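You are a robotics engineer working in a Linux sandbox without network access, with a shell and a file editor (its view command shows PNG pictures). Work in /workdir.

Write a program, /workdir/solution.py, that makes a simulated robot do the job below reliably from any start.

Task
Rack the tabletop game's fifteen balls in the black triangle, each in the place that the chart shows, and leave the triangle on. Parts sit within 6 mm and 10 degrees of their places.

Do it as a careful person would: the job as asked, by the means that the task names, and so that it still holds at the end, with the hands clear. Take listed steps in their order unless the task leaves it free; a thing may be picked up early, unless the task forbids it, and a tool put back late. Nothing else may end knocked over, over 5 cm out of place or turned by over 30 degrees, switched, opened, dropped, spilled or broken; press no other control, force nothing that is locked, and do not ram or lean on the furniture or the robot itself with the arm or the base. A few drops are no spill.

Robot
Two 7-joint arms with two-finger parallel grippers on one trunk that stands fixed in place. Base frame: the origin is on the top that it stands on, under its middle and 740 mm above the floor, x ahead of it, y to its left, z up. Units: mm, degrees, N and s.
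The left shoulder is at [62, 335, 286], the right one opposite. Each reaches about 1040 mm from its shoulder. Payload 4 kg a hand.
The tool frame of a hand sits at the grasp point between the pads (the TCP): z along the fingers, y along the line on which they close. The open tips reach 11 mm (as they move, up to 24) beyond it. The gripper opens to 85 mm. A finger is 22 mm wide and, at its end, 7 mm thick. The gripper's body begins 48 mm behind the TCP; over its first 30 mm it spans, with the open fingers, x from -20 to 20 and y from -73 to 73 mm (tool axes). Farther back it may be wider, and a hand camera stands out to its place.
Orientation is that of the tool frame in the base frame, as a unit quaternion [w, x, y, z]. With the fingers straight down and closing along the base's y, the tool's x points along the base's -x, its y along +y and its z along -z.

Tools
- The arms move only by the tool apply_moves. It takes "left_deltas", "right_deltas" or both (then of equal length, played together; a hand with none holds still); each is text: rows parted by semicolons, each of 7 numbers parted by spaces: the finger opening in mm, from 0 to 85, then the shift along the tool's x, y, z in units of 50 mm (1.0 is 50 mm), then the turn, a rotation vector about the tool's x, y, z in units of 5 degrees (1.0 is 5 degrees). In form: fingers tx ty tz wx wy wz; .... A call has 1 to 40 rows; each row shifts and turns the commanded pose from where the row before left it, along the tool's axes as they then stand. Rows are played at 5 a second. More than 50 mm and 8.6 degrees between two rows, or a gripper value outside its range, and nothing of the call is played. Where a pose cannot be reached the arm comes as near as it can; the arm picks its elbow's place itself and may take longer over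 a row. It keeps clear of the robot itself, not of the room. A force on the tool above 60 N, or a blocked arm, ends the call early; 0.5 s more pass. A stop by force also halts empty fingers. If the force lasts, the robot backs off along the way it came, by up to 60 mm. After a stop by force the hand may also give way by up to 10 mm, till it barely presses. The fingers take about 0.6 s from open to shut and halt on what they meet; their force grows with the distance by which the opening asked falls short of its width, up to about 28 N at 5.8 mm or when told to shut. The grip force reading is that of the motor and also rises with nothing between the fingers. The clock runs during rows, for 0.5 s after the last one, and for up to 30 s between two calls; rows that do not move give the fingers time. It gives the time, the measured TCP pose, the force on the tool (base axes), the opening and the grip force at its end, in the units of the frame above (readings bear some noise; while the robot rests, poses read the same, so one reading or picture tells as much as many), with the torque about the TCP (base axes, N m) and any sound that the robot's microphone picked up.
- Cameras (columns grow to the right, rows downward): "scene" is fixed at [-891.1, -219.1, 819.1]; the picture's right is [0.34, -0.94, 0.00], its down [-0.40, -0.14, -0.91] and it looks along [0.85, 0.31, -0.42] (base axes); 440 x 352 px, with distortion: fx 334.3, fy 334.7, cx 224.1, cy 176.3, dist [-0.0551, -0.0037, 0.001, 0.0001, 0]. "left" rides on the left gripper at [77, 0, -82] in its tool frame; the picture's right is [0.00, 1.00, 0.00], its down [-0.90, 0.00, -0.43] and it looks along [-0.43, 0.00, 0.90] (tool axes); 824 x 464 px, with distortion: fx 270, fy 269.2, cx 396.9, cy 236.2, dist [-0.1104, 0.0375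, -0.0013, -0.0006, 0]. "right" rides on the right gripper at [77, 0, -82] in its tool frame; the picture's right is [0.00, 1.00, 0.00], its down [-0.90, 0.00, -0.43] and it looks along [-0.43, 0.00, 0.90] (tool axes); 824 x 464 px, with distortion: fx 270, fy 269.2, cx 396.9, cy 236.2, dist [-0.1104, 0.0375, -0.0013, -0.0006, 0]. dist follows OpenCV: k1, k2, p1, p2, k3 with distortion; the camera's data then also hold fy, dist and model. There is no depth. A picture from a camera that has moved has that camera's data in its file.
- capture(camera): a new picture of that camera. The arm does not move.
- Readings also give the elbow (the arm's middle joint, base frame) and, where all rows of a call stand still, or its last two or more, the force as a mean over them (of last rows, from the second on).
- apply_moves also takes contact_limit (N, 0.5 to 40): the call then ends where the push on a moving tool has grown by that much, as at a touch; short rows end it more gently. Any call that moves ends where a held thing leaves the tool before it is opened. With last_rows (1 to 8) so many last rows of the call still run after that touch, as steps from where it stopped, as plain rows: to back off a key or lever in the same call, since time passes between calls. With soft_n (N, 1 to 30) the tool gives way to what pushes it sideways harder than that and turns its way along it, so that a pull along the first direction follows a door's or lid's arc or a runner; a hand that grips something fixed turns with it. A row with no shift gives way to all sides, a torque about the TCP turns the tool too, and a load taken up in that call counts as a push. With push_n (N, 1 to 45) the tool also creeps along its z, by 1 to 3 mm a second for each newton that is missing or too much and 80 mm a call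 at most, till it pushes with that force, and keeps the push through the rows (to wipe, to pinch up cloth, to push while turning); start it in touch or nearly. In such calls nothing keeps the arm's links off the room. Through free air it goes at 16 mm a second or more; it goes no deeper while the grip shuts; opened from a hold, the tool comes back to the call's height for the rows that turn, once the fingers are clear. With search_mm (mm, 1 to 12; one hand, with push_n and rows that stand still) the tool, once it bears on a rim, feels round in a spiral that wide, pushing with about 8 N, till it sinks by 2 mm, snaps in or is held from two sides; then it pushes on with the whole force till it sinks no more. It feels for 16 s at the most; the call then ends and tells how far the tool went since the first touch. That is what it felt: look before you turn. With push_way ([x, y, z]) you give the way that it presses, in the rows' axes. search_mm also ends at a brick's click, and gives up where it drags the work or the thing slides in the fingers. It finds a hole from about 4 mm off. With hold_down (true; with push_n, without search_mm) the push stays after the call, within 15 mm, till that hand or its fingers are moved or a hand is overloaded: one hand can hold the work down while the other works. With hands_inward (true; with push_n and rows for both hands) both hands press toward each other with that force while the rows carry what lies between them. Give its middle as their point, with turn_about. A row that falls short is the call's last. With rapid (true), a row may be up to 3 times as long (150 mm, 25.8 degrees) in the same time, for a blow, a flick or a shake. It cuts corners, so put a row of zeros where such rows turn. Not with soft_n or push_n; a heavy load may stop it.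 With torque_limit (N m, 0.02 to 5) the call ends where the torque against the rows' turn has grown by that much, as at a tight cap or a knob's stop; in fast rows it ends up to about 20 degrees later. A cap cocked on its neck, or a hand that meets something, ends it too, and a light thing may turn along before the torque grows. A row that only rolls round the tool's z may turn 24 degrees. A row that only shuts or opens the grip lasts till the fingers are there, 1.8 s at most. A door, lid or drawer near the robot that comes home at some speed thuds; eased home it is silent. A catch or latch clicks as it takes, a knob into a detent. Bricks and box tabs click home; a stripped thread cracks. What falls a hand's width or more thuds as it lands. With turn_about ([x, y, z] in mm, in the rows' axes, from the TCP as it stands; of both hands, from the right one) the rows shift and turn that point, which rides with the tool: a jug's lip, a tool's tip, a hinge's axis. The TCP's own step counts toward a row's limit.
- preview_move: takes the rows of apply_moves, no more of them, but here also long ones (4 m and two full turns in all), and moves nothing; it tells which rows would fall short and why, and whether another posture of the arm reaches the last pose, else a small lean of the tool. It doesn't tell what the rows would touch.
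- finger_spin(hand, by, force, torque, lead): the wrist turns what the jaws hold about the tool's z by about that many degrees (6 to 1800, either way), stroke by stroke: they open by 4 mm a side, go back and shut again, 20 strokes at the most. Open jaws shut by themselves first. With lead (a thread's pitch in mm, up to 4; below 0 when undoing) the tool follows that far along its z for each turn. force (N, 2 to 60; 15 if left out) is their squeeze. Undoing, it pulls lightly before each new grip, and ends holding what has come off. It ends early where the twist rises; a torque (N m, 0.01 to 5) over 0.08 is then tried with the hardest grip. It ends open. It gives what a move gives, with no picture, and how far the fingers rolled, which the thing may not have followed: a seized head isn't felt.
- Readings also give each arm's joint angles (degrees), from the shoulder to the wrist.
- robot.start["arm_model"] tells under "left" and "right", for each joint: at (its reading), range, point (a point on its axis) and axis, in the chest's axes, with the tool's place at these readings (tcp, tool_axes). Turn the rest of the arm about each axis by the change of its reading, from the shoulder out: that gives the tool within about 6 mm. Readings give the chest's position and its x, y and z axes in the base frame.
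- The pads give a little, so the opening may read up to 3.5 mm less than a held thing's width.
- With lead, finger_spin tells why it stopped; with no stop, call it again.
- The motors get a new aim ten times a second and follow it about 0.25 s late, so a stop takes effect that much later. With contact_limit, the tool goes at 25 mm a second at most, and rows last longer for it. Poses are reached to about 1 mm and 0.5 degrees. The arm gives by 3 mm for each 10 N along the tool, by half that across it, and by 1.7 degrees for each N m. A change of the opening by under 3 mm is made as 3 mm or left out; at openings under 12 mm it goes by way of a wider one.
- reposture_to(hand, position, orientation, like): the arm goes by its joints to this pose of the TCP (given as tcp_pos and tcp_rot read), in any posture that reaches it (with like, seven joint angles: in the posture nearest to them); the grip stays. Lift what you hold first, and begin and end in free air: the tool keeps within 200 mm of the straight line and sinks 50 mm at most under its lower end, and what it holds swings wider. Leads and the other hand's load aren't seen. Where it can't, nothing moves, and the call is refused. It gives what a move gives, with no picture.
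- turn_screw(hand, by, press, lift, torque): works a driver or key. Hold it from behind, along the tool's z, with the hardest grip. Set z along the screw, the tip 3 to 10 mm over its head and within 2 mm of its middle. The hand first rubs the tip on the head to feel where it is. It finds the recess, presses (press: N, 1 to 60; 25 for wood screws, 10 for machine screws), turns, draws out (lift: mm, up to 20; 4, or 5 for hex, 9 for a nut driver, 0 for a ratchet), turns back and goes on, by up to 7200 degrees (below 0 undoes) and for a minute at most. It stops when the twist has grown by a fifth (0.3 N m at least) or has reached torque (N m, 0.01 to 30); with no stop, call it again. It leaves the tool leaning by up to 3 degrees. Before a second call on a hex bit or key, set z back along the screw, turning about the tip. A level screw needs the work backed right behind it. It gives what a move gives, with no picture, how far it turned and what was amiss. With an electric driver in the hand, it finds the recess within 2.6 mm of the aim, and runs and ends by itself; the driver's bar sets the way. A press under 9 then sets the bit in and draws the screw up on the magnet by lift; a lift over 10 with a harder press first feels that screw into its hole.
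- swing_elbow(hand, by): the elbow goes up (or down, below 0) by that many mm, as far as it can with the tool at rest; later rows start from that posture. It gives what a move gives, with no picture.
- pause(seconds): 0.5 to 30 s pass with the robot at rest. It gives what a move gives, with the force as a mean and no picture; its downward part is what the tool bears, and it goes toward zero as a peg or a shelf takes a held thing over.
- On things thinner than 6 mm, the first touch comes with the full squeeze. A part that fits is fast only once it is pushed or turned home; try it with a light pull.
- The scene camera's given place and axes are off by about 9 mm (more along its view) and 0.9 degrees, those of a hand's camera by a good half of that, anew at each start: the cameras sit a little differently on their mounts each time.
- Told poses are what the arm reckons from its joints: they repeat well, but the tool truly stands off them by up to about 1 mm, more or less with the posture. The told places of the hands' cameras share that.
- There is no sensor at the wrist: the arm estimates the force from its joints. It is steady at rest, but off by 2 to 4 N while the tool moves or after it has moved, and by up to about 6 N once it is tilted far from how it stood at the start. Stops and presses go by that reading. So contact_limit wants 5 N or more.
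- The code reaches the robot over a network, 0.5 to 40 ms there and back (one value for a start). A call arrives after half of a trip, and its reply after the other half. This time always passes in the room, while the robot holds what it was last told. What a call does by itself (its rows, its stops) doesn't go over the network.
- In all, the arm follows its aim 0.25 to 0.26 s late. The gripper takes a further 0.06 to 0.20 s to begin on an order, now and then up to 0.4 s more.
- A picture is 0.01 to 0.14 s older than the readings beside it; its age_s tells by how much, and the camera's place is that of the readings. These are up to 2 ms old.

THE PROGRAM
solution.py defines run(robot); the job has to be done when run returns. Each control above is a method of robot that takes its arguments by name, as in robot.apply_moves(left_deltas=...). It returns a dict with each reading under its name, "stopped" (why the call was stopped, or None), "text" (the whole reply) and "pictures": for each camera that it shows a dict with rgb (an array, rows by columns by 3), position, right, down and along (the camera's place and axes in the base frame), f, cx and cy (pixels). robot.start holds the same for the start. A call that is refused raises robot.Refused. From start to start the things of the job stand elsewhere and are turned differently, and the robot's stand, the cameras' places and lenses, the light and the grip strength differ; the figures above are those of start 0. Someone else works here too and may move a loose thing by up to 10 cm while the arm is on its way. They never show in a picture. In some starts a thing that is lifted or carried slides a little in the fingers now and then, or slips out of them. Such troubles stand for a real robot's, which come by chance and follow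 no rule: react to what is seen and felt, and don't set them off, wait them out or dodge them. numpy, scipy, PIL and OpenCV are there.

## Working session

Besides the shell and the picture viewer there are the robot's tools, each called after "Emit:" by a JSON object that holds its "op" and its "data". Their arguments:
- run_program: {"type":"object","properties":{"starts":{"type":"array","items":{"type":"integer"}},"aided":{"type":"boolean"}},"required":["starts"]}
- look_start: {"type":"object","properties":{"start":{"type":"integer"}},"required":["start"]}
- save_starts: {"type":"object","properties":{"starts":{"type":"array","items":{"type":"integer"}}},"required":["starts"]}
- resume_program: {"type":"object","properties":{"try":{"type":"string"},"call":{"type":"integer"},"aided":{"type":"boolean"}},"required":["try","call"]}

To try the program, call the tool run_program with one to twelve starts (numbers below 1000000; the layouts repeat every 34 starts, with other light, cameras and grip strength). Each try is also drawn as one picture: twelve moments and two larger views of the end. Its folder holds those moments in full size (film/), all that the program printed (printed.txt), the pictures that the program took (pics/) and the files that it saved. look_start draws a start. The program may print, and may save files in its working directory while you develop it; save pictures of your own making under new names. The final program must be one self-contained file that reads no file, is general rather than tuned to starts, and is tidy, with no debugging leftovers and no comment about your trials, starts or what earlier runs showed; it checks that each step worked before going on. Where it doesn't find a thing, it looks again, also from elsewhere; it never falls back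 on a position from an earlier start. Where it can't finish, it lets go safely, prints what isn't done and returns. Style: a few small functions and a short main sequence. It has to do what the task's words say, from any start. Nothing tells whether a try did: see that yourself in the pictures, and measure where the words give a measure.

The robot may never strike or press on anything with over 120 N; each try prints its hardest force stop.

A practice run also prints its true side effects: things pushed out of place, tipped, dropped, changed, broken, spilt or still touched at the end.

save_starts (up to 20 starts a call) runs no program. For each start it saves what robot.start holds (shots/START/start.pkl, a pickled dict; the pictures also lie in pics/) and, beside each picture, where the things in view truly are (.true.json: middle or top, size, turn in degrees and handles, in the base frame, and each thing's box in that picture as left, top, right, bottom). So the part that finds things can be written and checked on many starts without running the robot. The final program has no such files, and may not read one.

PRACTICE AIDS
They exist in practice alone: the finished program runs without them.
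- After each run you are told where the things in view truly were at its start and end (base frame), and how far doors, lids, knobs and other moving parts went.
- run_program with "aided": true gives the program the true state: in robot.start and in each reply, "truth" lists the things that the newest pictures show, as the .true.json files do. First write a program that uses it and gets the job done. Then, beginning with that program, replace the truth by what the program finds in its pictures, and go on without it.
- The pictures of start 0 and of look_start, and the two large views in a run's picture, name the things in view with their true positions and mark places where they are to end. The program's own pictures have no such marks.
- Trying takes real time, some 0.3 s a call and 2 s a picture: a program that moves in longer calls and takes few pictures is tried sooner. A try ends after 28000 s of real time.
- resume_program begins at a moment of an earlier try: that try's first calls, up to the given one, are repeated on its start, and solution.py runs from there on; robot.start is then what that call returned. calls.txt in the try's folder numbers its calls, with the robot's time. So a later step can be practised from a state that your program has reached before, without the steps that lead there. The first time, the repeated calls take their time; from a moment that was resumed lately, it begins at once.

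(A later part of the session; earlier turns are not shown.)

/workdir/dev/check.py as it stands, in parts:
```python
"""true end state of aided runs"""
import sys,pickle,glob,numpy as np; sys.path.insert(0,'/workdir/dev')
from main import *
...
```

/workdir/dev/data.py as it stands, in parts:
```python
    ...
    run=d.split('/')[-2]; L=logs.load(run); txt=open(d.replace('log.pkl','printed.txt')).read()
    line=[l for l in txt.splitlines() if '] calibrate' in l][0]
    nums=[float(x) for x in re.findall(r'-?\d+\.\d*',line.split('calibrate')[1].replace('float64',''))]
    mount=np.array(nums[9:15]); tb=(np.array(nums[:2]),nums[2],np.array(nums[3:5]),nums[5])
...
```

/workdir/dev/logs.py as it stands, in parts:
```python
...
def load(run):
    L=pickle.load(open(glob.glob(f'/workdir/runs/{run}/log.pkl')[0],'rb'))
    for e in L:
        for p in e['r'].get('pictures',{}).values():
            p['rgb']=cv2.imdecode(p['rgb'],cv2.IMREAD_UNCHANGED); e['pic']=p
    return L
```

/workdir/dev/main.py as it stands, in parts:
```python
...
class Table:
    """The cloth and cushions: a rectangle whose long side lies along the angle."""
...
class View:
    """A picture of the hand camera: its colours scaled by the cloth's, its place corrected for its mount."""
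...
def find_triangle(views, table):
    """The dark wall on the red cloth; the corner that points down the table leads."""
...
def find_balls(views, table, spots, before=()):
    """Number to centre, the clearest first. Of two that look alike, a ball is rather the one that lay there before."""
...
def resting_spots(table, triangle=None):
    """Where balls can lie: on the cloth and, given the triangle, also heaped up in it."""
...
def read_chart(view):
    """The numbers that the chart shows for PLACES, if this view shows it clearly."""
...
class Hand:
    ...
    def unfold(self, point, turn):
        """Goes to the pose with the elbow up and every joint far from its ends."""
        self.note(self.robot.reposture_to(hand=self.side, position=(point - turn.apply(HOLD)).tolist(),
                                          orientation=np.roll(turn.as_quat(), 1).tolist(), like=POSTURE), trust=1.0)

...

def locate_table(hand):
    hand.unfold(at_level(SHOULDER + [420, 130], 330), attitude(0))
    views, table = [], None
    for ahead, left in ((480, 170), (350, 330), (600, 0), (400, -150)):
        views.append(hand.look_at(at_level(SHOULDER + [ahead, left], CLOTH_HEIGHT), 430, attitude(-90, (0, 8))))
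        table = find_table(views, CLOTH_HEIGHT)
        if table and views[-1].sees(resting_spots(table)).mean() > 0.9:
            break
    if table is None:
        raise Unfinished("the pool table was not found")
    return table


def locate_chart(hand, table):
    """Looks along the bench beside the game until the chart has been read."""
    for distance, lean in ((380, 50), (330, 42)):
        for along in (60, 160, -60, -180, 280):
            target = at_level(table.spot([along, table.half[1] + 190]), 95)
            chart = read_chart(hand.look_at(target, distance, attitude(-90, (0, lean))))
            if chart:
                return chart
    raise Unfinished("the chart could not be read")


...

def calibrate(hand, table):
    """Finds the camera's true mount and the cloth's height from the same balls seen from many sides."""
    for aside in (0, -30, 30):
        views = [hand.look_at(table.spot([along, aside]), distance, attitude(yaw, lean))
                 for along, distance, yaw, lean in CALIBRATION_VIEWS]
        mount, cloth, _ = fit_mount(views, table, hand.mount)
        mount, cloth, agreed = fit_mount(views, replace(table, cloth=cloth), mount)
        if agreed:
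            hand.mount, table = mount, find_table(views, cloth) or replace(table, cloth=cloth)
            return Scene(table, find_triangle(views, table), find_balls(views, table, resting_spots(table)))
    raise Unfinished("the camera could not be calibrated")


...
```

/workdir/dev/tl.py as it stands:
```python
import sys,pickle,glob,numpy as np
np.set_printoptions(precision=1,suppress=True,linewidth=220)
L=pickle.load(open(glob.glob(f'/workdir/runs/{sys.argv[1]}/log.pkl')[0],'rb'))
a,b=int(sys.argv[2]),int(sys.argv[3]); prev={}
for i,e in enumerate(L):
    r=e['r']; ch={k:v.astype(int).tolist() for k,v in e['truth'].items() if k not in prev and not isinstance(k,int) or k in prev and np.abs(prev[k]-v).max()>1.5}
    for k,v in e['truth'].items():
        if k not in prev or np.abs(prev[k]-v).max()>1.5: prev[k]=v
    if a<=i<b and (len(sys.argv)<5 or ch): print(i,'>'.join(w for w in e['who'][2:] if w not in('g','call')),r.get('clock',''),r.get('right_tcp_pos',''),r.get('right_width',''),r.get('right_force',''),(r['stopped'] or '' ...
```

View /tmp/e.png

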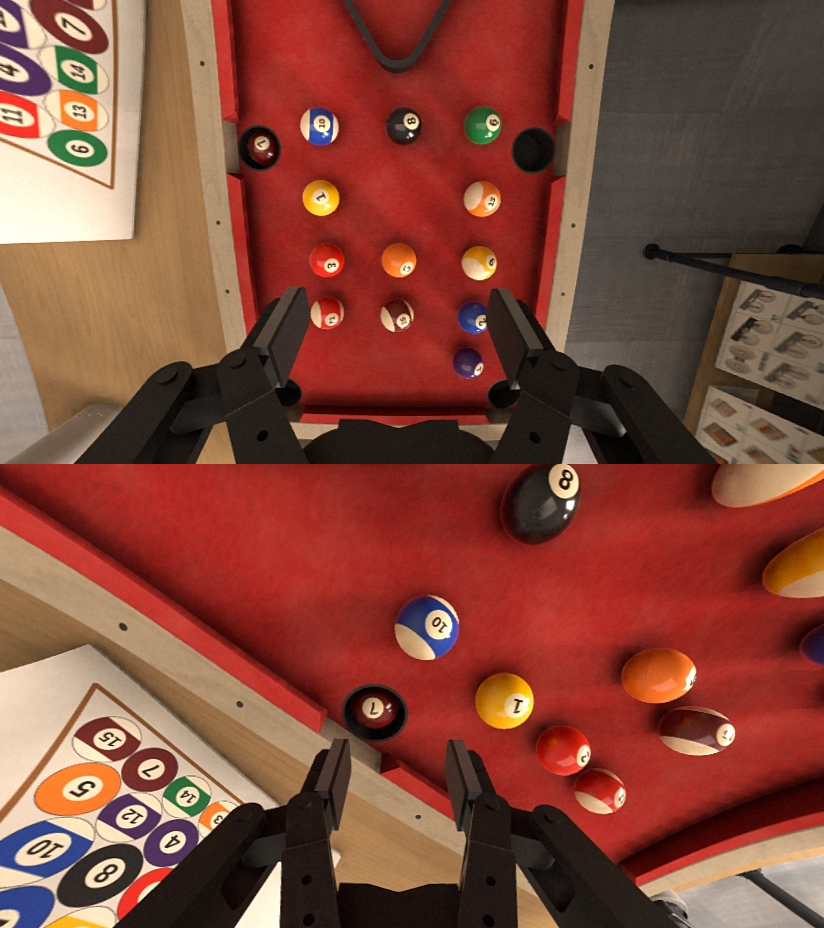

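```bash
cd /workdir && grep -h -o -E "cloth=np.float64\([0-9.]{5}" runs/01[1-5]*/printed.txt | sed 's/.*(//' | sort -n | tr '\n' ' '; echo; python dev/events.py '015_start20[235]' | grep -v -E "slide|moved"; python dev/tl.py 015_start205 69 74 | cut -c1-200; python dev/tl.py 015_start205 93 98 | cut -c1-200;  python dev/tl.py 013_start26 145 150 | cut -c1-200
```

```text
48.99 49.69 49.82 49.84 49.97 50.06 50.10 50.11 50.23 50.24 50.28 50.30 50.31 50.37 50.40 50.41 50.44 50.51 50.57 50.71 50.73 50.75 50.76 50.78 50.78 50.82 50.84 50.87 50.91 50.97 50.97 51.00 51.05 51.07 51.22 51.28 51.52 51.67 51.73 52.58 
015_start202
  carries 20 first offset mean [ 0.5  0.2 17. ] sd [1.1 0.3 1.6] max change 1.3
015_start203
  carries 23 first offset mean [ 0.4  0.1 21.1] sd [0.8 0.5 0.4] max change 3.3
015_start205
  carries 21 first offset mean [ 0.4 -0.1 19.8] sd [0.8 0.3 0.5] max change 5.1
69 rack_balls>tidy>roll>move 107.3 [657.9, -166.2, 133.3] 0.0 [0.8, 1.5, -0.5]  
70 rack_balls>tidy>roll>move 109.2 [657.0, -166.5, 111.6] 0.0 [1.8, 1.6, 1.7]  
71 rack_balls>tidy>roll>move 112.1 [683.3, -162.1, 111.7] 0.0 [-0.2, 0.9, 1.0]  
72 rack_balls>tidy>roll>move 114.2 [683.2, -162.0, 164.9] 0.0 [1.2, 2.0, 0.6]  
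73 rack_balls>survey>look_over>look_from>move 115.5 [711.1, -164.3, 184.7] 85.2 [-1.5, 1.3, -0.4]  
93 rack_balls>tidy>roll>move 141.3 [658.2, -166.6, 133.4] 0.0 [-0.2, 1.8, 1.7]  
94 rack_balls>tidy>roll>move 143.2 [657.5, -166.5, 111.7] 0.0 [0.7, 0.6, 1.3]  
95 rack_balls>tidy>roll>move 146.1 [683.5, -162.5, 111.5] 0.0 [-0.5, 2.0, -0.1]  {12: [668, -165, 69]}
96 rack_balls>tidy>roll>move 148.2 [683.4, -162.0, 164.8] 0.0 [1.1, 2.3, 0.6]  
97 rack_balls>survey>look_over>look_from>move 149.5 [710.8, -164.4, 184.7] 85.2 [-0.2, 2.4, 0.3]  
145 rack_balls>tidy>roll>move 232.0 [747.6, -248.0, 133.0] 0.0 [0.7, 0.8, 2.2]  
146 rack_balls>tidy>roll>move 233.9 [748.3, -248.2, 111.6] 0.0 [0.2, 0.9, 4.1]  
147 rack_balls>tidy>roll>move 237.0 [748.8, -221.9, 111.6] 0.0 [-0.3, -0.7, 3.8]  {13: [748, -228, 69]}
148 rack_balls>tidy>roll>move 239.2 [748.0, -221.8, 162.6] 0.0 [0.0, 1.3, 1.1]  
149 rack_balls>survey>look_over>look_from>move 242.7 [662.7, -167.2, 182.5] 85.1 [0.1, 0.5, 1.3]  
```

```bash
cd /workdir/dev && cat > t27.py <<'E'
import sys,pickle,glob,re; sys.path.insert(0,'/workdir/dev')
import main; from main import *
np.set_printoptions(precision=2,suppress=True,linewidth=200)
lsa=main.linear_sum_assignment; last=[]
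def spy(c):
    r=lsa(c); last.append((c,r)); return r
main.linear_sum_assignment=spy
def margin(c,r):
    i,j=r; base=c[i,j].sum(); m=[]
    for a,b in zip(i,j):
        d=c.copy(); d[a,b]=9; m.append((d[lsa(d)].sum()-base,b+1))
    return min(m)
R=[]
for f in sorted(glob.glob('/workdir/runs/01[2-5]*/log.pkl'))[int(sys.argv[1])::2]:
    if '204' in f: continue
    L=pickle.load(open(f,'rb')); rep=sum(e['name']=='reposture_to' for e in L)
    def pics(w):
        out=[]
        for e in L[:40]:
            if e['name']=='capture' and w in e['who']:
                p=dict(e['r']['pictures']['right']); p['rgb']=cv2.imdecode(p['rgb'],-1); out.append(p)
        return out
    cp=pics('locate_chart'); last.clear(); ch=read_chart(View(cp[-1],np.zeros(6))); c,r=min(last,key=lambda x:x[0][x[1]].sum()); mc=margin(c,r)
    line=[l for l in open(f.replace('log.pkl','printed.txt')) if '] calibrate' in l][0]
    nums=[float(x) for x in re.findall(r'-?\d+\.\d*',line.split('calibrate')[1].replace('float64',''))]
    tb=Table(np.array(nums[:2]),nums[2],np.array(nums[3:5]),nums[5]); vs=[View(p,np.array(nums[9:15])) for p in pics('survey')[:4]]
    last.clear(); B=find_balls(vs,tb,resting_spots(tb,find_triangle(vs,tb))); mb=margin(*last[-1])
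    print(f.split('/')[-2][4:],'views',len(pics('locate_table')),len(cp),'rep',rep,'chart',ch==[14,12,7,4,13,5,11,15,6,2,9,10,3,1,8],round(c[r].mean(),2),(c.argmin(1)==r[1]).sum(),round(mc[0],2),mc[1],'| balls',len(last[-1][0]),round(mb[0],2),mb[1])
E
(python t27.py 0 > /tmp/a.txt & python t27.py 1 > /tmp/b.txt; wait); cat /tmp/a.txt /tmp/b.txt
```

```text
start15 views 1 1 rep 2 chart True 0.0 15 1.0 1 | balls 15 0.79 5
start18 views 1 1 rep 2 chart True 0.0 15 1.0 1 | balls 15 0.66 1
start20 views 1 1 rep 2 chart True 0.0 15 1.0 1 | balls 15 0.8 5
start22 views 1 1 rep 2 chart True 0.0 15 1.0 1 | balls 16 0.31 3
start24 views 1 1 rep 2 chart True 0.0 15 1.0 1 | balls 15 0.72 1
start28 views 1 1 rep 2 chart True 0.0 15 1.0 1 | balls 15 0.78 5
start26 views 1 1 rep 3 chart True 0.0 15 1.0 1 | balls 15 0.77 5
start29 views 1 1 rep 1 chart True 0.0 15 1.0 1 | balls 15 0.84 5
start32 views 1 1 rep 6 chart True 0.0 15 1.0 1 | balls 15 0.8 5
start1040 views 1 1 rep 2 chart True 0.0 15 1.0 1 | balls 15 0.67 5
start2077 views 1 1 rep 2 chart True 0.0 15 1.0 1 | balls 15 0.82 5
start31415 views 1 1 rep 2 chart True 0.0 15 1.0 1 | balls 18 0.27 3
start48213 views 1 1 rep 2 chart True 0.0 15 1.0 1 | balls 15 0.8 5
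start662607 views 1 1 rep 2 chart True 0.0 15 1.0 1 | balls 15 0.79 5
start90210 views 1 1 rep 2 chart True 0.0 15 1.0 1 | balls 17 0.32 3
start200 views 1 1 rep 2 chart True 0.0 15 1.0 1 | balls 15 0.82 5
start202 views 1 1 rep 4 chart True 0.0 15 1.0 1 | balls 15 0.76 5
start17 views 1 1 rep 2 chart True 0.0 15 1.0 1 | balls 15 0.79 5
start19 views 1 1 rep 2 chart True 0.0 15 1.0 1 | balls 15 0.34 1
start21 views 1 1 rep 2 chart True 0.0 15 1.0 1 | balls 15 0.86 5
start23 views 1 1 rep 2 chart True 0.0 15 1.0 1 | balls 15 0.8 5
start25 views 1 1 rep 2 chart True 0.0 15 1.0 1 | balls 15 0.81 5
start31 views 1 1 rep 2 chart True 0.0 15 1.0 1 | balls 15 0.79 5
start27 views 1 1 rep 3 chart True 0.0 15 1.0 1 | balls 17 0.06 8
start30 views 1 1 rep 3 chart True 0.0 15 1.0 1 | balls 16 0.32 3
start33 views 1 1 rep 2 chart True 0.0 15 1.0 1 | balls 17 0.33 3
start123456 views 1 1 rep 2 chart True 0.0 15 1.0 1 | balls 15 0.76 5
start271828 views 1 1 rep 2 chart True 0.0 15 1.0 1 | balls 15 0.79 5
start404040 views 1 1 rep 2 chart True 0.0 15 1.0 1 | balls 16 0.35 3
start555555 views 1 1 rep 2 chart True 0.0 15 1.0 1 | balls 15 0.82 5
start808081 views 1 1 rep 2 chart True 0.0 15 1.0 1 | balls 15 0.83 5
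start999983 views 1 1 rep 2 chart True 0.0 15 1.0 1 | balls 15 0.73 1
start201 views 1 1 rep 4 chart True 0.0 15 1.0 1 | balls 15 0.73 1
start203 views 1 1 rep 2 chart True 0.0 15 1.0 1 | balls 15 0.77 5
start205 views 1 1 rep 3 chart True 0.0 15 1.0 1 | balls 15 0.75 5
```

```bash
cd /workdir; ls; ls dev; wc -l dev/main.py; cat dev/main.py
```

```text
dev
pics
runs
shots
solution.py
start0
tools_list.py
base.py
check.py
data.py
det.py
e1.py
e2.py
e3.py
e4.py
events.py
faults.py
faults2.py
geo.py
logs.py
main.py
main_v1.py
main_v2.py
t1.py
t10.py
t11.py
t12.py
t13.py
t14.py
t15.py
t16.py
t17.py
t18.py
t19.py
t2.py
t20.py
t21.py
t22.py
t23.py
t24.py
t25.py
t26.py
t27.py
t3.py
t4.py
t5.py
t6.py
t7.py
t8.py
t9.py
tail.py
tl.py
tri.py
vis.py
818 dev/main.py
"""Racks the fifteen balls of the tabletop pool game in the triangle, as the chart shows.

The right hand does the work and its camera the seeing. Before each ball the whole table is looked
over anew, so whatever has rolled, slipped or been moved is dealt with as it lies. Units: mm, degrees.
"""
from dataclasses import dataclass, replace

import cv2
import numpy as np
from scipy.optimize import least_squares, linear_sum_assignment
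from scipy.spatial.transform import Rotation

# The game.
RADIUS = 19.0
CLOTH_HEIGHT = 50.0                     # nominal; measured with the camera
RAIL_HEIGHT, CUSHION_WIDTH, POCKET_INSET = 26.0, 22.0, 34.0
WALL_HEIGHT, WALL_INNER, WALL_OUTER = 24.0, 21.0, 28.0      # radii about the corner balls
PITCH = 38.7                            # shares the triangle's slack among the balls
CHART_PITCH = 0.158                     # of a side of the chart's outline
CLOTH = np.array([0.59, 0.19, 0.20])    # colours are shares of the balls' white
PAINTS = np.array([[0.88, 0.72, 0.12], [0.19, 0.27, 0.66], [0.82, 0.19, 0.16],    # yellow, blue, red
                   [0.28, 0.19, 0.47], [0.90, 0.49, 0.20], [0.17, 0.45, 0.29],    # purple, orange, green
                   [0.40, 0.18, 0.18], [0.17, 0.16, 0.17]])                       # maroon, black
WHITE = len(PAINTS)
LEAST_LIKENESS = 0.92                   # roundness and ballness of a ball add up to more
# Places as (row, seat), in an order that leaves the fingers room; only the middle is shut in.
PLACES = [(4, 2), (3, 2), (4, 3), (3, 1), (4, 1), (3, 3), (3, 0), (4, 4), (4, 0),
          (1, 1), (1, 0), (2, 2), (2, 0), (0, 0), (2, 1)]
LATTICE = np.array([[(row - 8 / 3) * 0.75 ** 0.5, seat - row / 2] for row, seat in PLACES])

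# The robot.
SHOULDER = np.array([62.0, -335.0])
POSTURE = [0, 25, -15, 90, 10, 60, -30]
WRIST, WRIST_NEAR, WRIST_FAR = 328.0, 310.0, 700.0
CAMERA = np.array([77.0, 0.0, -82.0])
TIP, GRIP_DEPTH = 23.0, 4.5             # the tips pass the TCP and a held ball's middle by these
SHUT_TIP = 5.5                          # the shut tips pass that middle by this
HOLD = np.array([0.0, 0.0, TIP - GRIP_DEPTH])
WIDE, AROUND, LOOSE, SHUT = 85, 48, 43, 0
UP = np.array([0.0, 0.0, 1.0])
CARRY = 46.0                            # lifts a ball clear of the others
STROKE = 13.0                           # the fingertips can roll a ball this far
TOLERANCE = 4.5                         # a ball that is seen farther from its place is put right
MOST_STEPS = 70
# (along the table, distance, yaw, lean)
CALIBRATION_VIEWS = [(-80, 260, -135, (-10, 10)), (-80, 330, -90, (-15, 15)), (-80, 240, -45, (0, 0)),
                     (-80, 290, 0, (-25, 0)), (40, 260, 0, (18, 0)), (-80, 240, 45, (-5, 10)),
                     (-80, 330, 90, (-10, -15)), (-80, 260, 135, (-10, -10))]


class Unfinished(Exception):
    """The job cannot go on."""


# ---------------------------------------------------------------- geometry

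def length(v):
    return np.linalg.norm(v, axis=-1)


def unit(v):
    return v / length(v)[..., None]


def circle(count):
    angle = np.arange(count) * 2 * np.pi / count
    return np.stack([np.cos(angle), np.sin(angle)], -1)


def turned(points, degrees):
    c, s = np.cos(np.radians(degrees)), np.sin(np.radians(degrees))
    return np.asarray(points) @ np.array([[c, s], [-s, c]])


def at_level(points, z):
    points = np.asarray(points, float)[..., :2]
    return np.concatenate([points, np.full_like(points[..., :1], z)], -1)


def grid(middle, half, step):
    axes = [np.arange(-h, h + step / 2, step) + m for m, h in zip(middle, half)]
    return np.stack(np.meshgrid(*axes, indexing="ij"), -1)


def robust_fit(design, values, scale):
    """Linear fit that ignores outliers."""
    weight = np.ones(len(values))
    for width in scale * np.array([4, 3, 2, 1.5, 1, 1]):
        weighted = design.T * weight
        fit = np.linalg.solve(weighted @ design + 1e-2 * np.eye(design.shape[1]), weighted @ values)
        weight = 1 / (1 + ((values - design @ fit) / width) ** 2) ** 2
    return fit


@dataclass
class Table:
    """The cloth and cushions: a rectangle whose long side lies along the angle."""
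    middle: np.ndarray
    angle: float
    half: np.ndarray
    cloth: float = CLOTH_HEIGHT

    @property
    def rest(self):
        return self.cloth + RADIUS

    def spot(self, offsets):
        return at_level(self.middle + turned(offsets, self.angle), self.rest)

    def room(self, points):
        """Distance to the nearest cushion."""
        return (self.half - CUSHION_WIDTH - abs(turned(points[..., :2] - self.middle, -self.angle))).min(-1)

    def pockets(self):
        return self.spot(grid((0, 0), (1, 1), 1)[:, ::2].reshape(-1, 2) * (self.half - POCKET_INSET))


@dataclass
class Triangle:
    """The angle points from the leading corner to the back row."""
    middle: np.ndarray
    angle: float

    def places(self):
        return self.middle + turned(LATTICE * PITCH, self.angle)

    def offset(self, points):
        """The way to the points from the nearest spot of the triangle that the corner balls span."""
        local = turned(points[..., :2] - self.middle, -self.angle)
        normals, sides = circle(3), turned(circle(3), 90)
        facing = (local @ normals.T).argmax(-1)
        out, along = (local * normals[facing]).sum(-1), (local * sides[facing]).sum(-1)
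        out = np.maximum(out - 4 * RADIUS / 3 ** 0.5, 0)
        along = along - np.clip(along, -4 * RADIUS, 4 * RADIUS)
        return turned(out[..., None] * normals[facing] + along[..., None] * sides[facing], self.angle)

    def reach(self, points):
        return length(self.offset(points))

    def overlap(self, centres):
        """How deep balls that lie on the cloth there would cut into the wall."""
        reach = self.reach(centres)
        return np.minimum(reach + RADIUS - WALL_INNER, WALL_OUTER + RADIUS - reach)


@dataclass
class Scene:
    table: Table
    triangle: Triangle
    balls: dict

    def others(self, number):
        return np.reshape([centre for n, centre in self.balls.items() if n != number], (-1, 3))

    def raised(self, number):
        return self.balls[number][2] > self.table.rest + 1

    def in_triangle(self, number):
        return number in self.balls and self.triangle.reach(self.balls[number]) < WALL_OUTER + 5

    def overhead(self, point):
        """The spot above the point at which a carried ball clears everything."""
        return at_level(point, self.others(None)[:, 2].max() + CARRY)

    def gap(self, centres, number):
        """Room between the ball of that number, were it at the centres, and the nearest other."""
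        return length(centres[..., None, :] - self.others(number)).min(-1, initial=1000) - 2 * RADIUS

    def cut(self, centres, number):
        """How deep the ball of that number, lying at the centres, would cut into another or the wall."""
        return np.maximum(-self.gap(centres, number), self.triangle.overlap(centres))

    def settle(self):
        """Corrects the balls, the faintest first, by what must hold: none cuts into another or floats over a hole."""
        for number, centre in reversed(self.balls.items()):
            spots = at_level(grid(centre[:2], (7, 7), 0.5).reshape(-1, 2), self.table.rest)
            spots = spots[self.cut(spots, number) < 1.2]
            if len(spots) and centre[2] < self.table.rest + 20:
                self.balls[number] = spots[length(spots - centre).argmin()]

    def height(self, points, number, margin=1.2):
        """Top of whatever stands under the points, but for the ball of that number."""
        top = self.table.cloth + margin + RAIL_HEIGHT * (self.table.room(points) < margin)
        reach = self.triangle.reach(points)
        top += WALL_HEIGHT * ((reach > WALL_INNER - margin) & (reach < WALL_OUTER + margin))
        others = self.others(number)
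        dome = (RADIUS + margin) ** 2 - length(points[..., None, :2] - others[:, :2]) ** 2
        return np.maximum(top, np.where(dome > 0, others[:, 2] + abs(dome) ** 0.5, 0).max(-1, initial=0))


# ---------------------------------------------------------------- seeing

class View:
    """A picture of the hand camera: its colours scaled by the cloth's, its place corrected for its mount."""

    def __init__(self, picture, mount, opening=WIDE):
        self.picture, self.opening = picture, opening
        rgb = cv2.GaussianBlur(picture["rgb"].astype(np.float32), (0, 0), 0.7)
        red = rgb[rgb[..., 0] > 2.5 * rgb[..., 1] + 10]
        self.rgb = np.float32(rgb * CLOTH / (np.median(red, 0) + 0.1) if len(red) > 5000 else rgb / 200)
        self.remount(mount)

    def remount(self, mount):
        told = np.array([self.picture[axis] for axis in ("right", "down", "along")]).T
        self.axes = told @ Rotation.from_rotvec(mount[3:], degrees=True).as_matrix()
        self.eye = self.picture["position"] + told @ mount[:3]

    def pixels(self, points):
        lens = self.picture
        k1, k2, p1, p2, k3 = lens["dist"]
        x, y, z = np.moveaxis((points - self.eye) @ self.axes, -1, 0)
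        x, y = x / np.maximum(z, 1), y / np.maximum(z, 1)
        r = x * x + y * y
        gain = 1 + r * (k1 + r * (k2 + r * k3))
        return (lens["f"] * (x * gain + 2 * p1 * x * y + p2 * (r + 2 * x * x)) + lens["cx"],
                lens["fy"] * (y * gain + 2 * p2 * x * y + p1 * (r + 2 * y * y)) + lens["cy"])

    def sees(self, points):
        """True for points that are in the picture and above or between the fingers."""
        u, v = self.pixels(points)
        between = (abs(u - self.picture["cx"]) < self.opening) & (v < 440)
        return (u > 2) & (u < self.rgb.shape[1] - 3) & (v > 2) & ((v < 268) | between)

    def sees_ball(self, centres):
        return self.sees(self.across(centres, circle(8))).all(-1)

    def colours(self, points):
        u, v = (np.float32(a).reshape(len(points), -1) for a in self.pixels(points))
        return cv2.remap(self.rgb, u, v, cv2.INTER_LINEAR).reshape(points.shape)

    def weight(self, centres):
        """Near balls that are seen from above count most; those not wholly in view, not at all."""
        way = self.eye - centres
        return self.sees_ball(centres) * unit(way)[..., 2] ** 8 * (200 / length(way)) ** 2

    def across(self, centres, offsets):
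        """Points seen at the offsets, in radii, from the middle of balls at the centres."""
        sight = centres - self.eye
        first = unit(np.cross(sight, self.axes[:, 1]))
        size = RADIUS / np.sqrt(1 - (RADIUS / length(sight)) ** 2)
        face = np.stack([first, unit(np.cross(sight, first))], -2) * size[..., None, None]
        return centres[..., None, :] + offsets @ face


def redness(views, points):
    """Share of the views that show the cloth's red at the points; a half where none shows them."""
    red, seen = 0.005, 0.01
    for view in views:
        colour, sees = view.colours(points), view.sees(points)
        ratio = colour[..., 0] / (colour[..., 1] + 0.015)
        red, seen = red + sees * np.clip(1.15 * ratio - 1.5, 0, 1), seen + sees
    return np.float32(red / seen)


def edge_offsets(profiles, steps, reach):
    """Place of the clearest change of colour near the middle of each profile."""
    slope = abs(np.gradient(profiles, axis=1))
    peak = (slope * np.exp(-0.5 * (steps / reach) ** 2)).argmax(1)
    near = np.clip(peak, 2, len(steps) - 3)[:, None] + np.arange(-2, 3)
    weight = np.take_along_axis(slope, near, 1) ** 4 + 1e-20
    return (steps[near] * weight).sum(1) / weight.sum(1)


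def find_table(views, cloth):
    """The largest red patch, if it is large enough to be the game."""
    points = at_level(grid(SHOULDER + [500, 100], (600, 600), 4), cloth + RAIL_HEIGHT * 0.7)
    red = cv2.morphologyEx(np.uint8(redness(views, points) > 0.6), cv2.MORPH_OPEN, np.ones((3, 3)))
    count, labels, stats, _ = cv2.connectedComponentsWithStats(red)
    if count < 2 or stats[1:, cv2.CC_STAT_AREA].max() < 4000:
        return None
    patch = points[labels == 1 + stats[1:, cv2.CC_STAT_AREA].argmax()]
    middle, size, angle = cv2.minAreaRect(np.float32(patch[:, :2]))
    angle += 90 * (size[0] < size[1])
    return Table(np.array(middle), (angle + 90) % 180 - 90, np.array(sorted(size)[::-1]) / 2, cloth)


def find_triangle(views, table):
    """The dark wall on the red cloth; the corner that points down the table leads."""
    top = table.cloth + WALL_HEIGHT
    points = at_level(table.spot(grid((0, 0), table.half, 3)), top)
    red, best = redness(views, points), (0.45, None)
    for angle in range(0, 120, 3):
        reach = Triangle(np.zeros(2), angle).reach(grid((0, 0), (129, 129), 3))
        wall, outside = abs(reach - 24.5) < 3, abs(reach - 35) < 4
        match = cv2.filter2D(red, -1, outside / outside.sum() - wall / wall.sum())
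        if match.max() > best[0]:
            best = match.max(), Triangle(points.reshape(-1, 3)[match.argmax(), :2], angle + table.angle)
    triangle = best[1]
    if triangle is not None:
        view = min(views, key=lambda v: length(v.eye - at_level(triangle.middle, top)))
        fit_wall(view, triangle, top)
        triangle.angle += 120 * (turned(circle(3), triangle.angle) @ (triangle.middle - table.middle)).argmax()
    return triangle


def fit_wall(view, triangle, top):
    """Moves the triangle onto the outer edge of its wall in the picture."""
    steps = np.linspace(-6, 6, 49)
    for reach in (4, 2, 1.5):
        around = triangle.middle + 115 * circle(240)
        normal = unit(triangle.offset(around))
        edge = around - triangle.offset(around) + normal * WALL_OUTER
        profile = at_level(edge[:, None] + normal[:, None] * steps[:, None], top)
        seen = view.sees(profile).all(1)
        colour = view.colours(profile)
        offsets = edge_offsets(colour[..., 0] - colour[..., 1], steps, reach)
        lever = (turned(edge - triangle.middle, 90) * normal).sum(1) * np.pi / 180
        fit = robust_fit(np.c_[normal, lever, np.ones(240)][seen], offsets[seen], 0.7)
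        triangle.middle, triangle.angle = triangle.middle + fit[:2], triangle.angle + fit[2]


def blend(views, centres, measure):
    """The weighted mean of measure(view, centres) over the views that show a ball at each centre."""
    total, count = np.zeros((len(centres), 1)), 1e-9
    for view in views:
        weight = view.weight(centres)[:, None]
        seen = np.flatnonzero(weight)
        if len(seen):
            values = np.concatenate([measure(view, centres[part]) for part in np.array_split(seen, len(seen) // 2000 + 1)])
            spread = np.zeros((len(centres), values.size // len(seen)))
< truncated lines 377-564 >
...eturn followed

    def move(self, point, turn=None, opening=None, speed=200, **limits):
        """Takes the point along a straight line; tells whether it got there."""
        turn = self.turn if turn is None else turn
        self.opening = self.opening if opening is None else opening
        spin = (self.turn.inv() * turn).as_rotvec(degrees=True)
        count = int(max(length(point - self.point) * 5 / speed, length(spin) / 7)) + 1
        shares = np.append(np.arange(count + 1) / count, 1)[:, None]
        turns = self.turn * Rotation.from_rotvec(shares * spin, degrees=True)
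        tcps = self.point + shares * (point - self.point) - turns.apply(HOLD)
        rows = np.c_[np.full(count + 1, self.opening), turns[:-1].inv().apply(np.diff(tcps, axis=0)) / 50,
                     np.diff(shares, axis=0) * spin / 5]
        for part in np.array_split(rows, len(rows) // 40 + 1):
            text = "; ".join(" ".join(f"{value:.5f}" for value in row) for row in part)
            reading = self.robot.apply_moves(**{self.side + "_deltas": text}, **limits)
            if reading["stopped"]:
                break
        self.point, self.turn = np.array(point, float), turn
        return self.note(reading)

    def set_fingers(self, opening):
        self.opening = opening
        self.note(self.robot.apply_moves(**{self.side + "_deltas": f"{opening} 0 0 0 0 0 0"}), trust=0.0)

    def rise(self, z, **options):
        if self.point[2] < z:
            self.move(at_level(self.point, z), **options)

    def unfold(self, point, turn):
        """Goes to the pose with the elbow up and every joint far from its ends."""
        self.note(self.robot.reposture_to(hand=self.side, position=(point - turn.apply(HOLD)).tolist(),
                                          orientation=np.roll(turn.as_quat(), 1).tolist(), like=POSTURE), trust=1.0)

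    def holds_ball(self):
        return self.opening == SHUT and abs(self.width - 2 * RADIUS) < 4

    def look(self):
        return View(self.robot.capture(camera=self.side)["pictures"][self.side], self.mount, self.opening)

    def look_from(self, eye, turn):
        self.move(eye + turn.apply(HOLD - CAMERA), turn, WIDE)
        return self.look()

    def look_at(self, target, distance, turn):
        """A view with the target in the middle of the part that the fingers leave free."""
        return self.look_from(target - distance * turn.apply([-0.14, 0, 0.99]), turn)


# ---------------------------------------------------------------- the steps

def clear_left_arm(robot):
    left = Hand(robot, "left")
    left.rise(440)
    left.move(np.array([380.0, 270.0, 440.0]))


def locate_table(hand):
    hand.unfold(at_level(SHOULDER + [420, 130], 330), attitude(0))
    views, table = [], None
    for ahead, left in ((480, 170), (350, 330), (600, 0), (400, -150)):
        views.append(hand.look_at(at_level(SHOULDER + [ahead, left], CLOTH_HEIGHT), 430, attitude(-90, (0, 8))))
        table = find_table(views, CLOTH_HEIGHT)
        if table and views[-1].sees(resting_spots(table)).mean() > 0.9:
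            break
    if table is None:
        raise Unfinished("the pool table was not found")
    return table


def locate_chart(hand, table):
    """Looks along the bench beside the game until the chart has been read."""
    for distance, lean in ((380, 50), (330, 42)):
        for along in (60, 160, -60, -180, 280):
            target = at_level(table.spot([along, table.half[1] + 190]), 95)
            chart = read_chart(hand.look_at(target, distance, attitude(-90, (0, lean))))
            if chart:
                return chart
    raise Unfinished("the chart could not be read")


def fit_mount(views, table, mount):
    """The mount and the cloth's height with which the views agree best on the balls, and whether they do."""
    found = [find_balls([view], table, resting_spots(table)) for view in views]
    sightings = [(view, n, view.pixels(balls[n])) for view, balls in zip(views, found) for n in balls]
    known = [np.median([balls[n][:2] for balls in found if n in balls] or [table.middle], 0) for n in range(1, 16)]

    def misses(guess):
        centres = at_level(guess[7:].reshape(-1, 2), guess[6])
        for view in views:
            view.remount(guess[:6])
        return np.concatenate([np.subtract(view.pixels(centres[n - 1]), pixel) for view, n, pixel in sightings]
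                              + [guess[:6] / [20, 20, 20, 3, 3, 3]])

    fit = least_squares(misses, np.r_[mount, table.rest, np.ravel(known)], loss="cauchy", f_scale=0.7).x
    return fit[:6], fit[6] - RADIUS, len(sightings) >= 30 and np.median(abs(misses(fit))) < 1


def calibrate(hand, table):
    """Finds the camera's true mount and the cloth's height from the same balls seen from many sides."""
    for aside in (0, -30, 30):
        views = [hand.look_at(table.spot([along, aside]), distance, attitude(yaw, lean))
                 for along, distance, yaw, lean in CALIBRATION_VIEWS]
        mount, cloth, _ = fit_mount(views, table, hand.mount)
        mount, cloth, agreed = fit_mount(views, replace(table, cloth=cloth), mount)
        if agreed:
            hand.mount, table = mount, find_table(views, cloth) or replace(table, cloth=cloth)
            return Scene(table, find_triangle(views, table), find_balls(views, table, resting_spots(table)))
    raise Unfinished("the camera could not be calibrated")


def look_over(hand, table, rack, aside):
    """Views from above that cover the whole cloth, the first one close over the rack."""
    eyes = [rack + [10, aside / 3, 215], rack + [-100, aside, 280],
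            table.spot([-40, aside]) + 280 * UP, table.spot([-180, aside]) + 290 * UP]
    views = [hand.look_from(eye, attitude(aside / 5, (lean, 0))) for eye, lean in zip(eyes, (17, 17, 14, 0))]
    if abs(hand.joints[2] - POSTURE[2]) > 45:
        hand.unfold(at_level(SHOULDER + [350, 130], 300), attitude(0))
    return views


def survey(hand, scene):
    """Finds the table, the triangle and the balls anew, looking from elsewhere while something is missing."""
    table, triangle, best = scene.table, scene.triangle, None
    for aside in (0, 60, -60, 20):
        rack = at_level(triangle.middle, table.rest) if triangle else table.spot([table.half[0] / 2, 0])
        views = look_over(hand, table, rack, aside)
        seen = find_table(views, table.cloth)
        table = seen if seen and length(seen.middle - table.middle) > 20 else table
        triangle = find_triangle(views, table)
        if triangle and length(triangle.middle - rack[:2]) < 40:
            now = Scene(table, triangle, find_balls(views, table, resting_spots(table, triangle), scene.balls))
            now.settle()
            if len(now.balls) == 15 or any(map(now.raised, now.balls)):
                return now
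            best = now if best is None or len(now.balls) >= len(best.balls) else best
    if best is None or not best.balls:
        raise Unfinished("the triangle and the balls were not found")
    return best


def best_approach(scene, number, centre, opening, yaws=range(-90, 91, 10)):
    """The attitude that lets the fingers come lowest round a ball there, and how far short they stay."""
    finger = np.array([[x, side * y, GRIP_DEPTH - back] for x in np.linspace(-11, 11, 9) for side in (-1, 1)
                       for y in np.linspace(RADIUS, opening / 2 + 7, 5) for back in (0, 12)])

    def shortfall(yaw):
        points = centre + reaching(centre, yaw).apply(finger)
        return max(0.0, (scene.height(points, number) - points[:, 2]).max())

    yaw = min(yaws, key=lambda yaw: shortfall(yaw) + abs(yaw) / 100)
    return reaching(centre, yaw), shortfall(yaw)


def can_grip(scene, number):
    return best_approach(scene, number, scene.balls[number], AROUND + 2)[1] < 1


def pick(hand, scene, number):
    """Grips and lifts the ball after a last look at it; tells whether it is in the hand."""
    centre = scene.balls[number]
    turn, short = best_approach(scene, number, centre, AROUND + 2)
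    hand.move(scene.overhead(centre) + 10 * UP, turn, AROUND)
    near = at_level(grid(centre[:2], (9, 9), 3).reshape(-1, 2), centre[2])
    seen = find_balls([hand.look()], replace(scene.table, cloth=centre[2] - RADIUS), near)
    seen = [ball for n, ball in seen.items() if n % 8 == number % 8 and length(ball - centre) < 6]
    if seen and hand.move(seen[0] + short * UP, speed=25, contact_limit=10):
        hand.set_fingers(SHUT)
        if not hand.holds_ball():
            hand.set_fingers(AROUND)
    hand.move(scene.overhead(hand.point), speed=80)
    return hand.holds_ball()


def wall_in_place(view, scene):
    around = scene.triangle.middle + 115 * circle(90)
    offset = scene.triangle.offset(around)
    wall = around - offset + unit(offset) * (WALL_INNER + WALL_OUTER) / 2
    wall = at_level(wall, scene.table.cloth + WALL_HEIGHT)
    return np.mean(redness([view], wall)[view.sees(wall)] > 0.6) < 0.25


def slide_in_grip(hand, view):
    """How far the held ball has slid across the pads, beyond what the camera can be wrong by."""
    axes = hand.turn.as_matrix().T[[0, 2]]
    across = axes[0] @ (pinpoint([view], hand.point, (7, 7), axes) - hand.point)
    return axes[0] * (across - np.clip(across, -2, 2))


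def put(hand, scene, number, target):
    """Lets the held ball go at the target, as low as the fingers have room; keeps it if the place is blocked."""
    racking = scene.triangle.reach(target) < WALL_INNER
    turn, short = best_approach(scene, number, target, LOOSE, (scene.triangle.angle + np.array([90, 150, 210])) % 180 - 90)
    if hand.move(scene.overhead(target), turn, speed=120) and hand.holds_ball():
        view = hand.look()
        if racking and not wall_in_place(view, scene):
            return
        release = target + (short + 0.3) * UP - slide_in_grip(hand, view)
        if hand.move(release + 12 * UP, speed=25, contact_limit=8):
            hand.move(release, speed=15, contact_limit=8)
    if hand.holds_ball() and hand.point[2] < target[2] + short + 8:
        scene.balls[number] = at_level(hand.point, scene.table.rest)
        hand.set_fingers(LOOSE)
    hand.move(scene.overhead(hand.point) + 30 * UP * (not hand.holds_ball()), speed=70)


def parking(scene, number):
    """The nearest spot on the open cloth with room all round."""
    spots = resting_spots(scene.table)
    room = np.min([scene.gap(spots, number), scene.table.room(spots) - 45, scene.triangle.reach(spots) - 55], 0)
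    return spots[(np.minimum(room, 28) - length(spots - scene.balls[number]) / 100).argmax()]


def carry(hand, scene, number, target=None):
    """Takes the ball to the target, or to the open cloth if there is none or it proves to be blocked."""
    if pick(hand, scene, number) and target is not None:
        put(hand, scene, number, target)
    if hand.holds_ball():
        put(hand, scene, number, parking(scene, number))
    let_go(hand)


def let_go(hand):
    """Sets down, where the hand is, a ball that it still holds."""
    if hand.holds_ball():
        hand.move(at_level(hand.point, CLOTH_HEIGHT + RADIUS + 1), speed=25, contact_limit=8)
        hand.set_fingers(LOOSE)
        hand.rise(hand.point[2] + CARRY + 30, speed=70)


def roll(hand, scene, number, way):
    """Presses the ball down on the cloth with the shut fingertips and rolls it that way."""
    centre = at_level(scene.balls[number], scene.table.rest)
    turn = reaching(centre, (np.degrees(np.arctan2(way[1], way[0])) + 90) % 180 - 90)
    along = way - turn.apply(UP) * (turn.apply(UP) @ way)
    start = centre - turn.apply(UP) * (RADIUS + SHUT_TIP - 1.5) - along / 2
    hand.move(scene.overhead(start), turn, SHUT)
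    if hand.move(start, speed=20, contact_limit=14):
        hand.move(start + way + along, speed=12, contact_limit=14)
    hand.move(scene.overhead(hand.point) + 30 * UP, speed=40)


def free_rolls(scene, number):
    """The ways that the ball can be rolled without shoving anything."""
    ways = at_level(np.concatenate([circle(36) * reach for reach in np.arange(3, STROKE + 1)]), 0)
    path = scene.balls[number] + ways[:, None] * np.linspace(0, 1, 5)[:, None]
    cut = scene.cut(path, number)
    return ways[cut.max(1) <= np.maximum(cut[:, 0], 1.0)]


def tidy(hand, scene, targets, strays):
    """One step toward order among the balls that lie in the triangle but not in their places."""
    miss = {n: length((targets[n] - scene.balls[n])[:2]) for n in strays}
    top = max(strays, key=lambda n: scene.balls[n][2])
    if scene.raised(top):
        if can_grip(scene, top):
            return carry(hand, scene, top)
        return roll(hand, scene, top, np.zeros(3))
    far = [n for n in strays if miss[n] > 2 * STROKE and can_grip(scene, n)]
    if far:
        return carry(hand, scene, far[0])
    rolls = [(n, way) for n in strays for way in free_rolls(scene, n)]
    gains = [miss[n] - length(targets[n] - scene.balls[n] - way) for n, way in rolls]
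    if max(gains, default=0) > 2.5:
        return roll(hand, scene, *rolls[np.argmax(gains)])
    free = [n for n in strays + list(reversed(targets)) if scene.in_triangle(n) and can_grip(scene, n)]
    if not free:
        raise Unfinished(f"balls {strays} are shut in at wrong places")
    return carry(hand, scene, free[0])


def fetch(hand, scene, number, target):
    """Racks the ball, unless a neighbour has to make way for the fingers first."""
    neighbours = [n for n, centre in scene.balls.items() if length(centre - scene.balls[number]) < 3 * RADIUS
                  and not scene.in_triangle(n) and can_grip(scene, n)]
    if neighbours and number not in neighbours:
        carry(hand, scene, neighbours[0])
    else:
        carry(hand, scene, number, target)


def rack_balls(hand, scene, chart):
    """Looks and does the next useful thing until every ball is seen in its place."""
    for steps_left in range(MOST_STEPS, -1, -1):
        scene = survey(hand, scene)
        targets = dict(zip(chart, at_level(scene.triangle.places(), scene.table.rest)))
        astray = [n for n in chart if n in scene.balls and length(scene.balls[n] - targets[n]) > TOLERANCE]
        strays = [n for n in astray if scene.in_triangle(n)]
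        if not astray or not steps_left:
            break
        if strays:
            tidy(hand, scene, targets, strays)
        else:
            fetch(hand, scene, astray[0], targets[astray[0]])
    left = sorted(astray + [n for n in chart if n not in scene.balls])
    if left:
        raise Unfinished(f"balls {left} are not in their places")


def run(robot):
    hand = Hand(robot, "right")
    try:
        clear_left_arm(robot)
        table = locate_table(hand)
        chart = locate_chart(hand, table)
        rack_balls(hand, calibrate(hand, table), chart)
        print("Done: all fifteen balls are in their places.")
    except (Unfinished, robot.Refused) as trouble:
        print("Not done:", trouble)
    let_go(hand)
    hand.rise(250)
```

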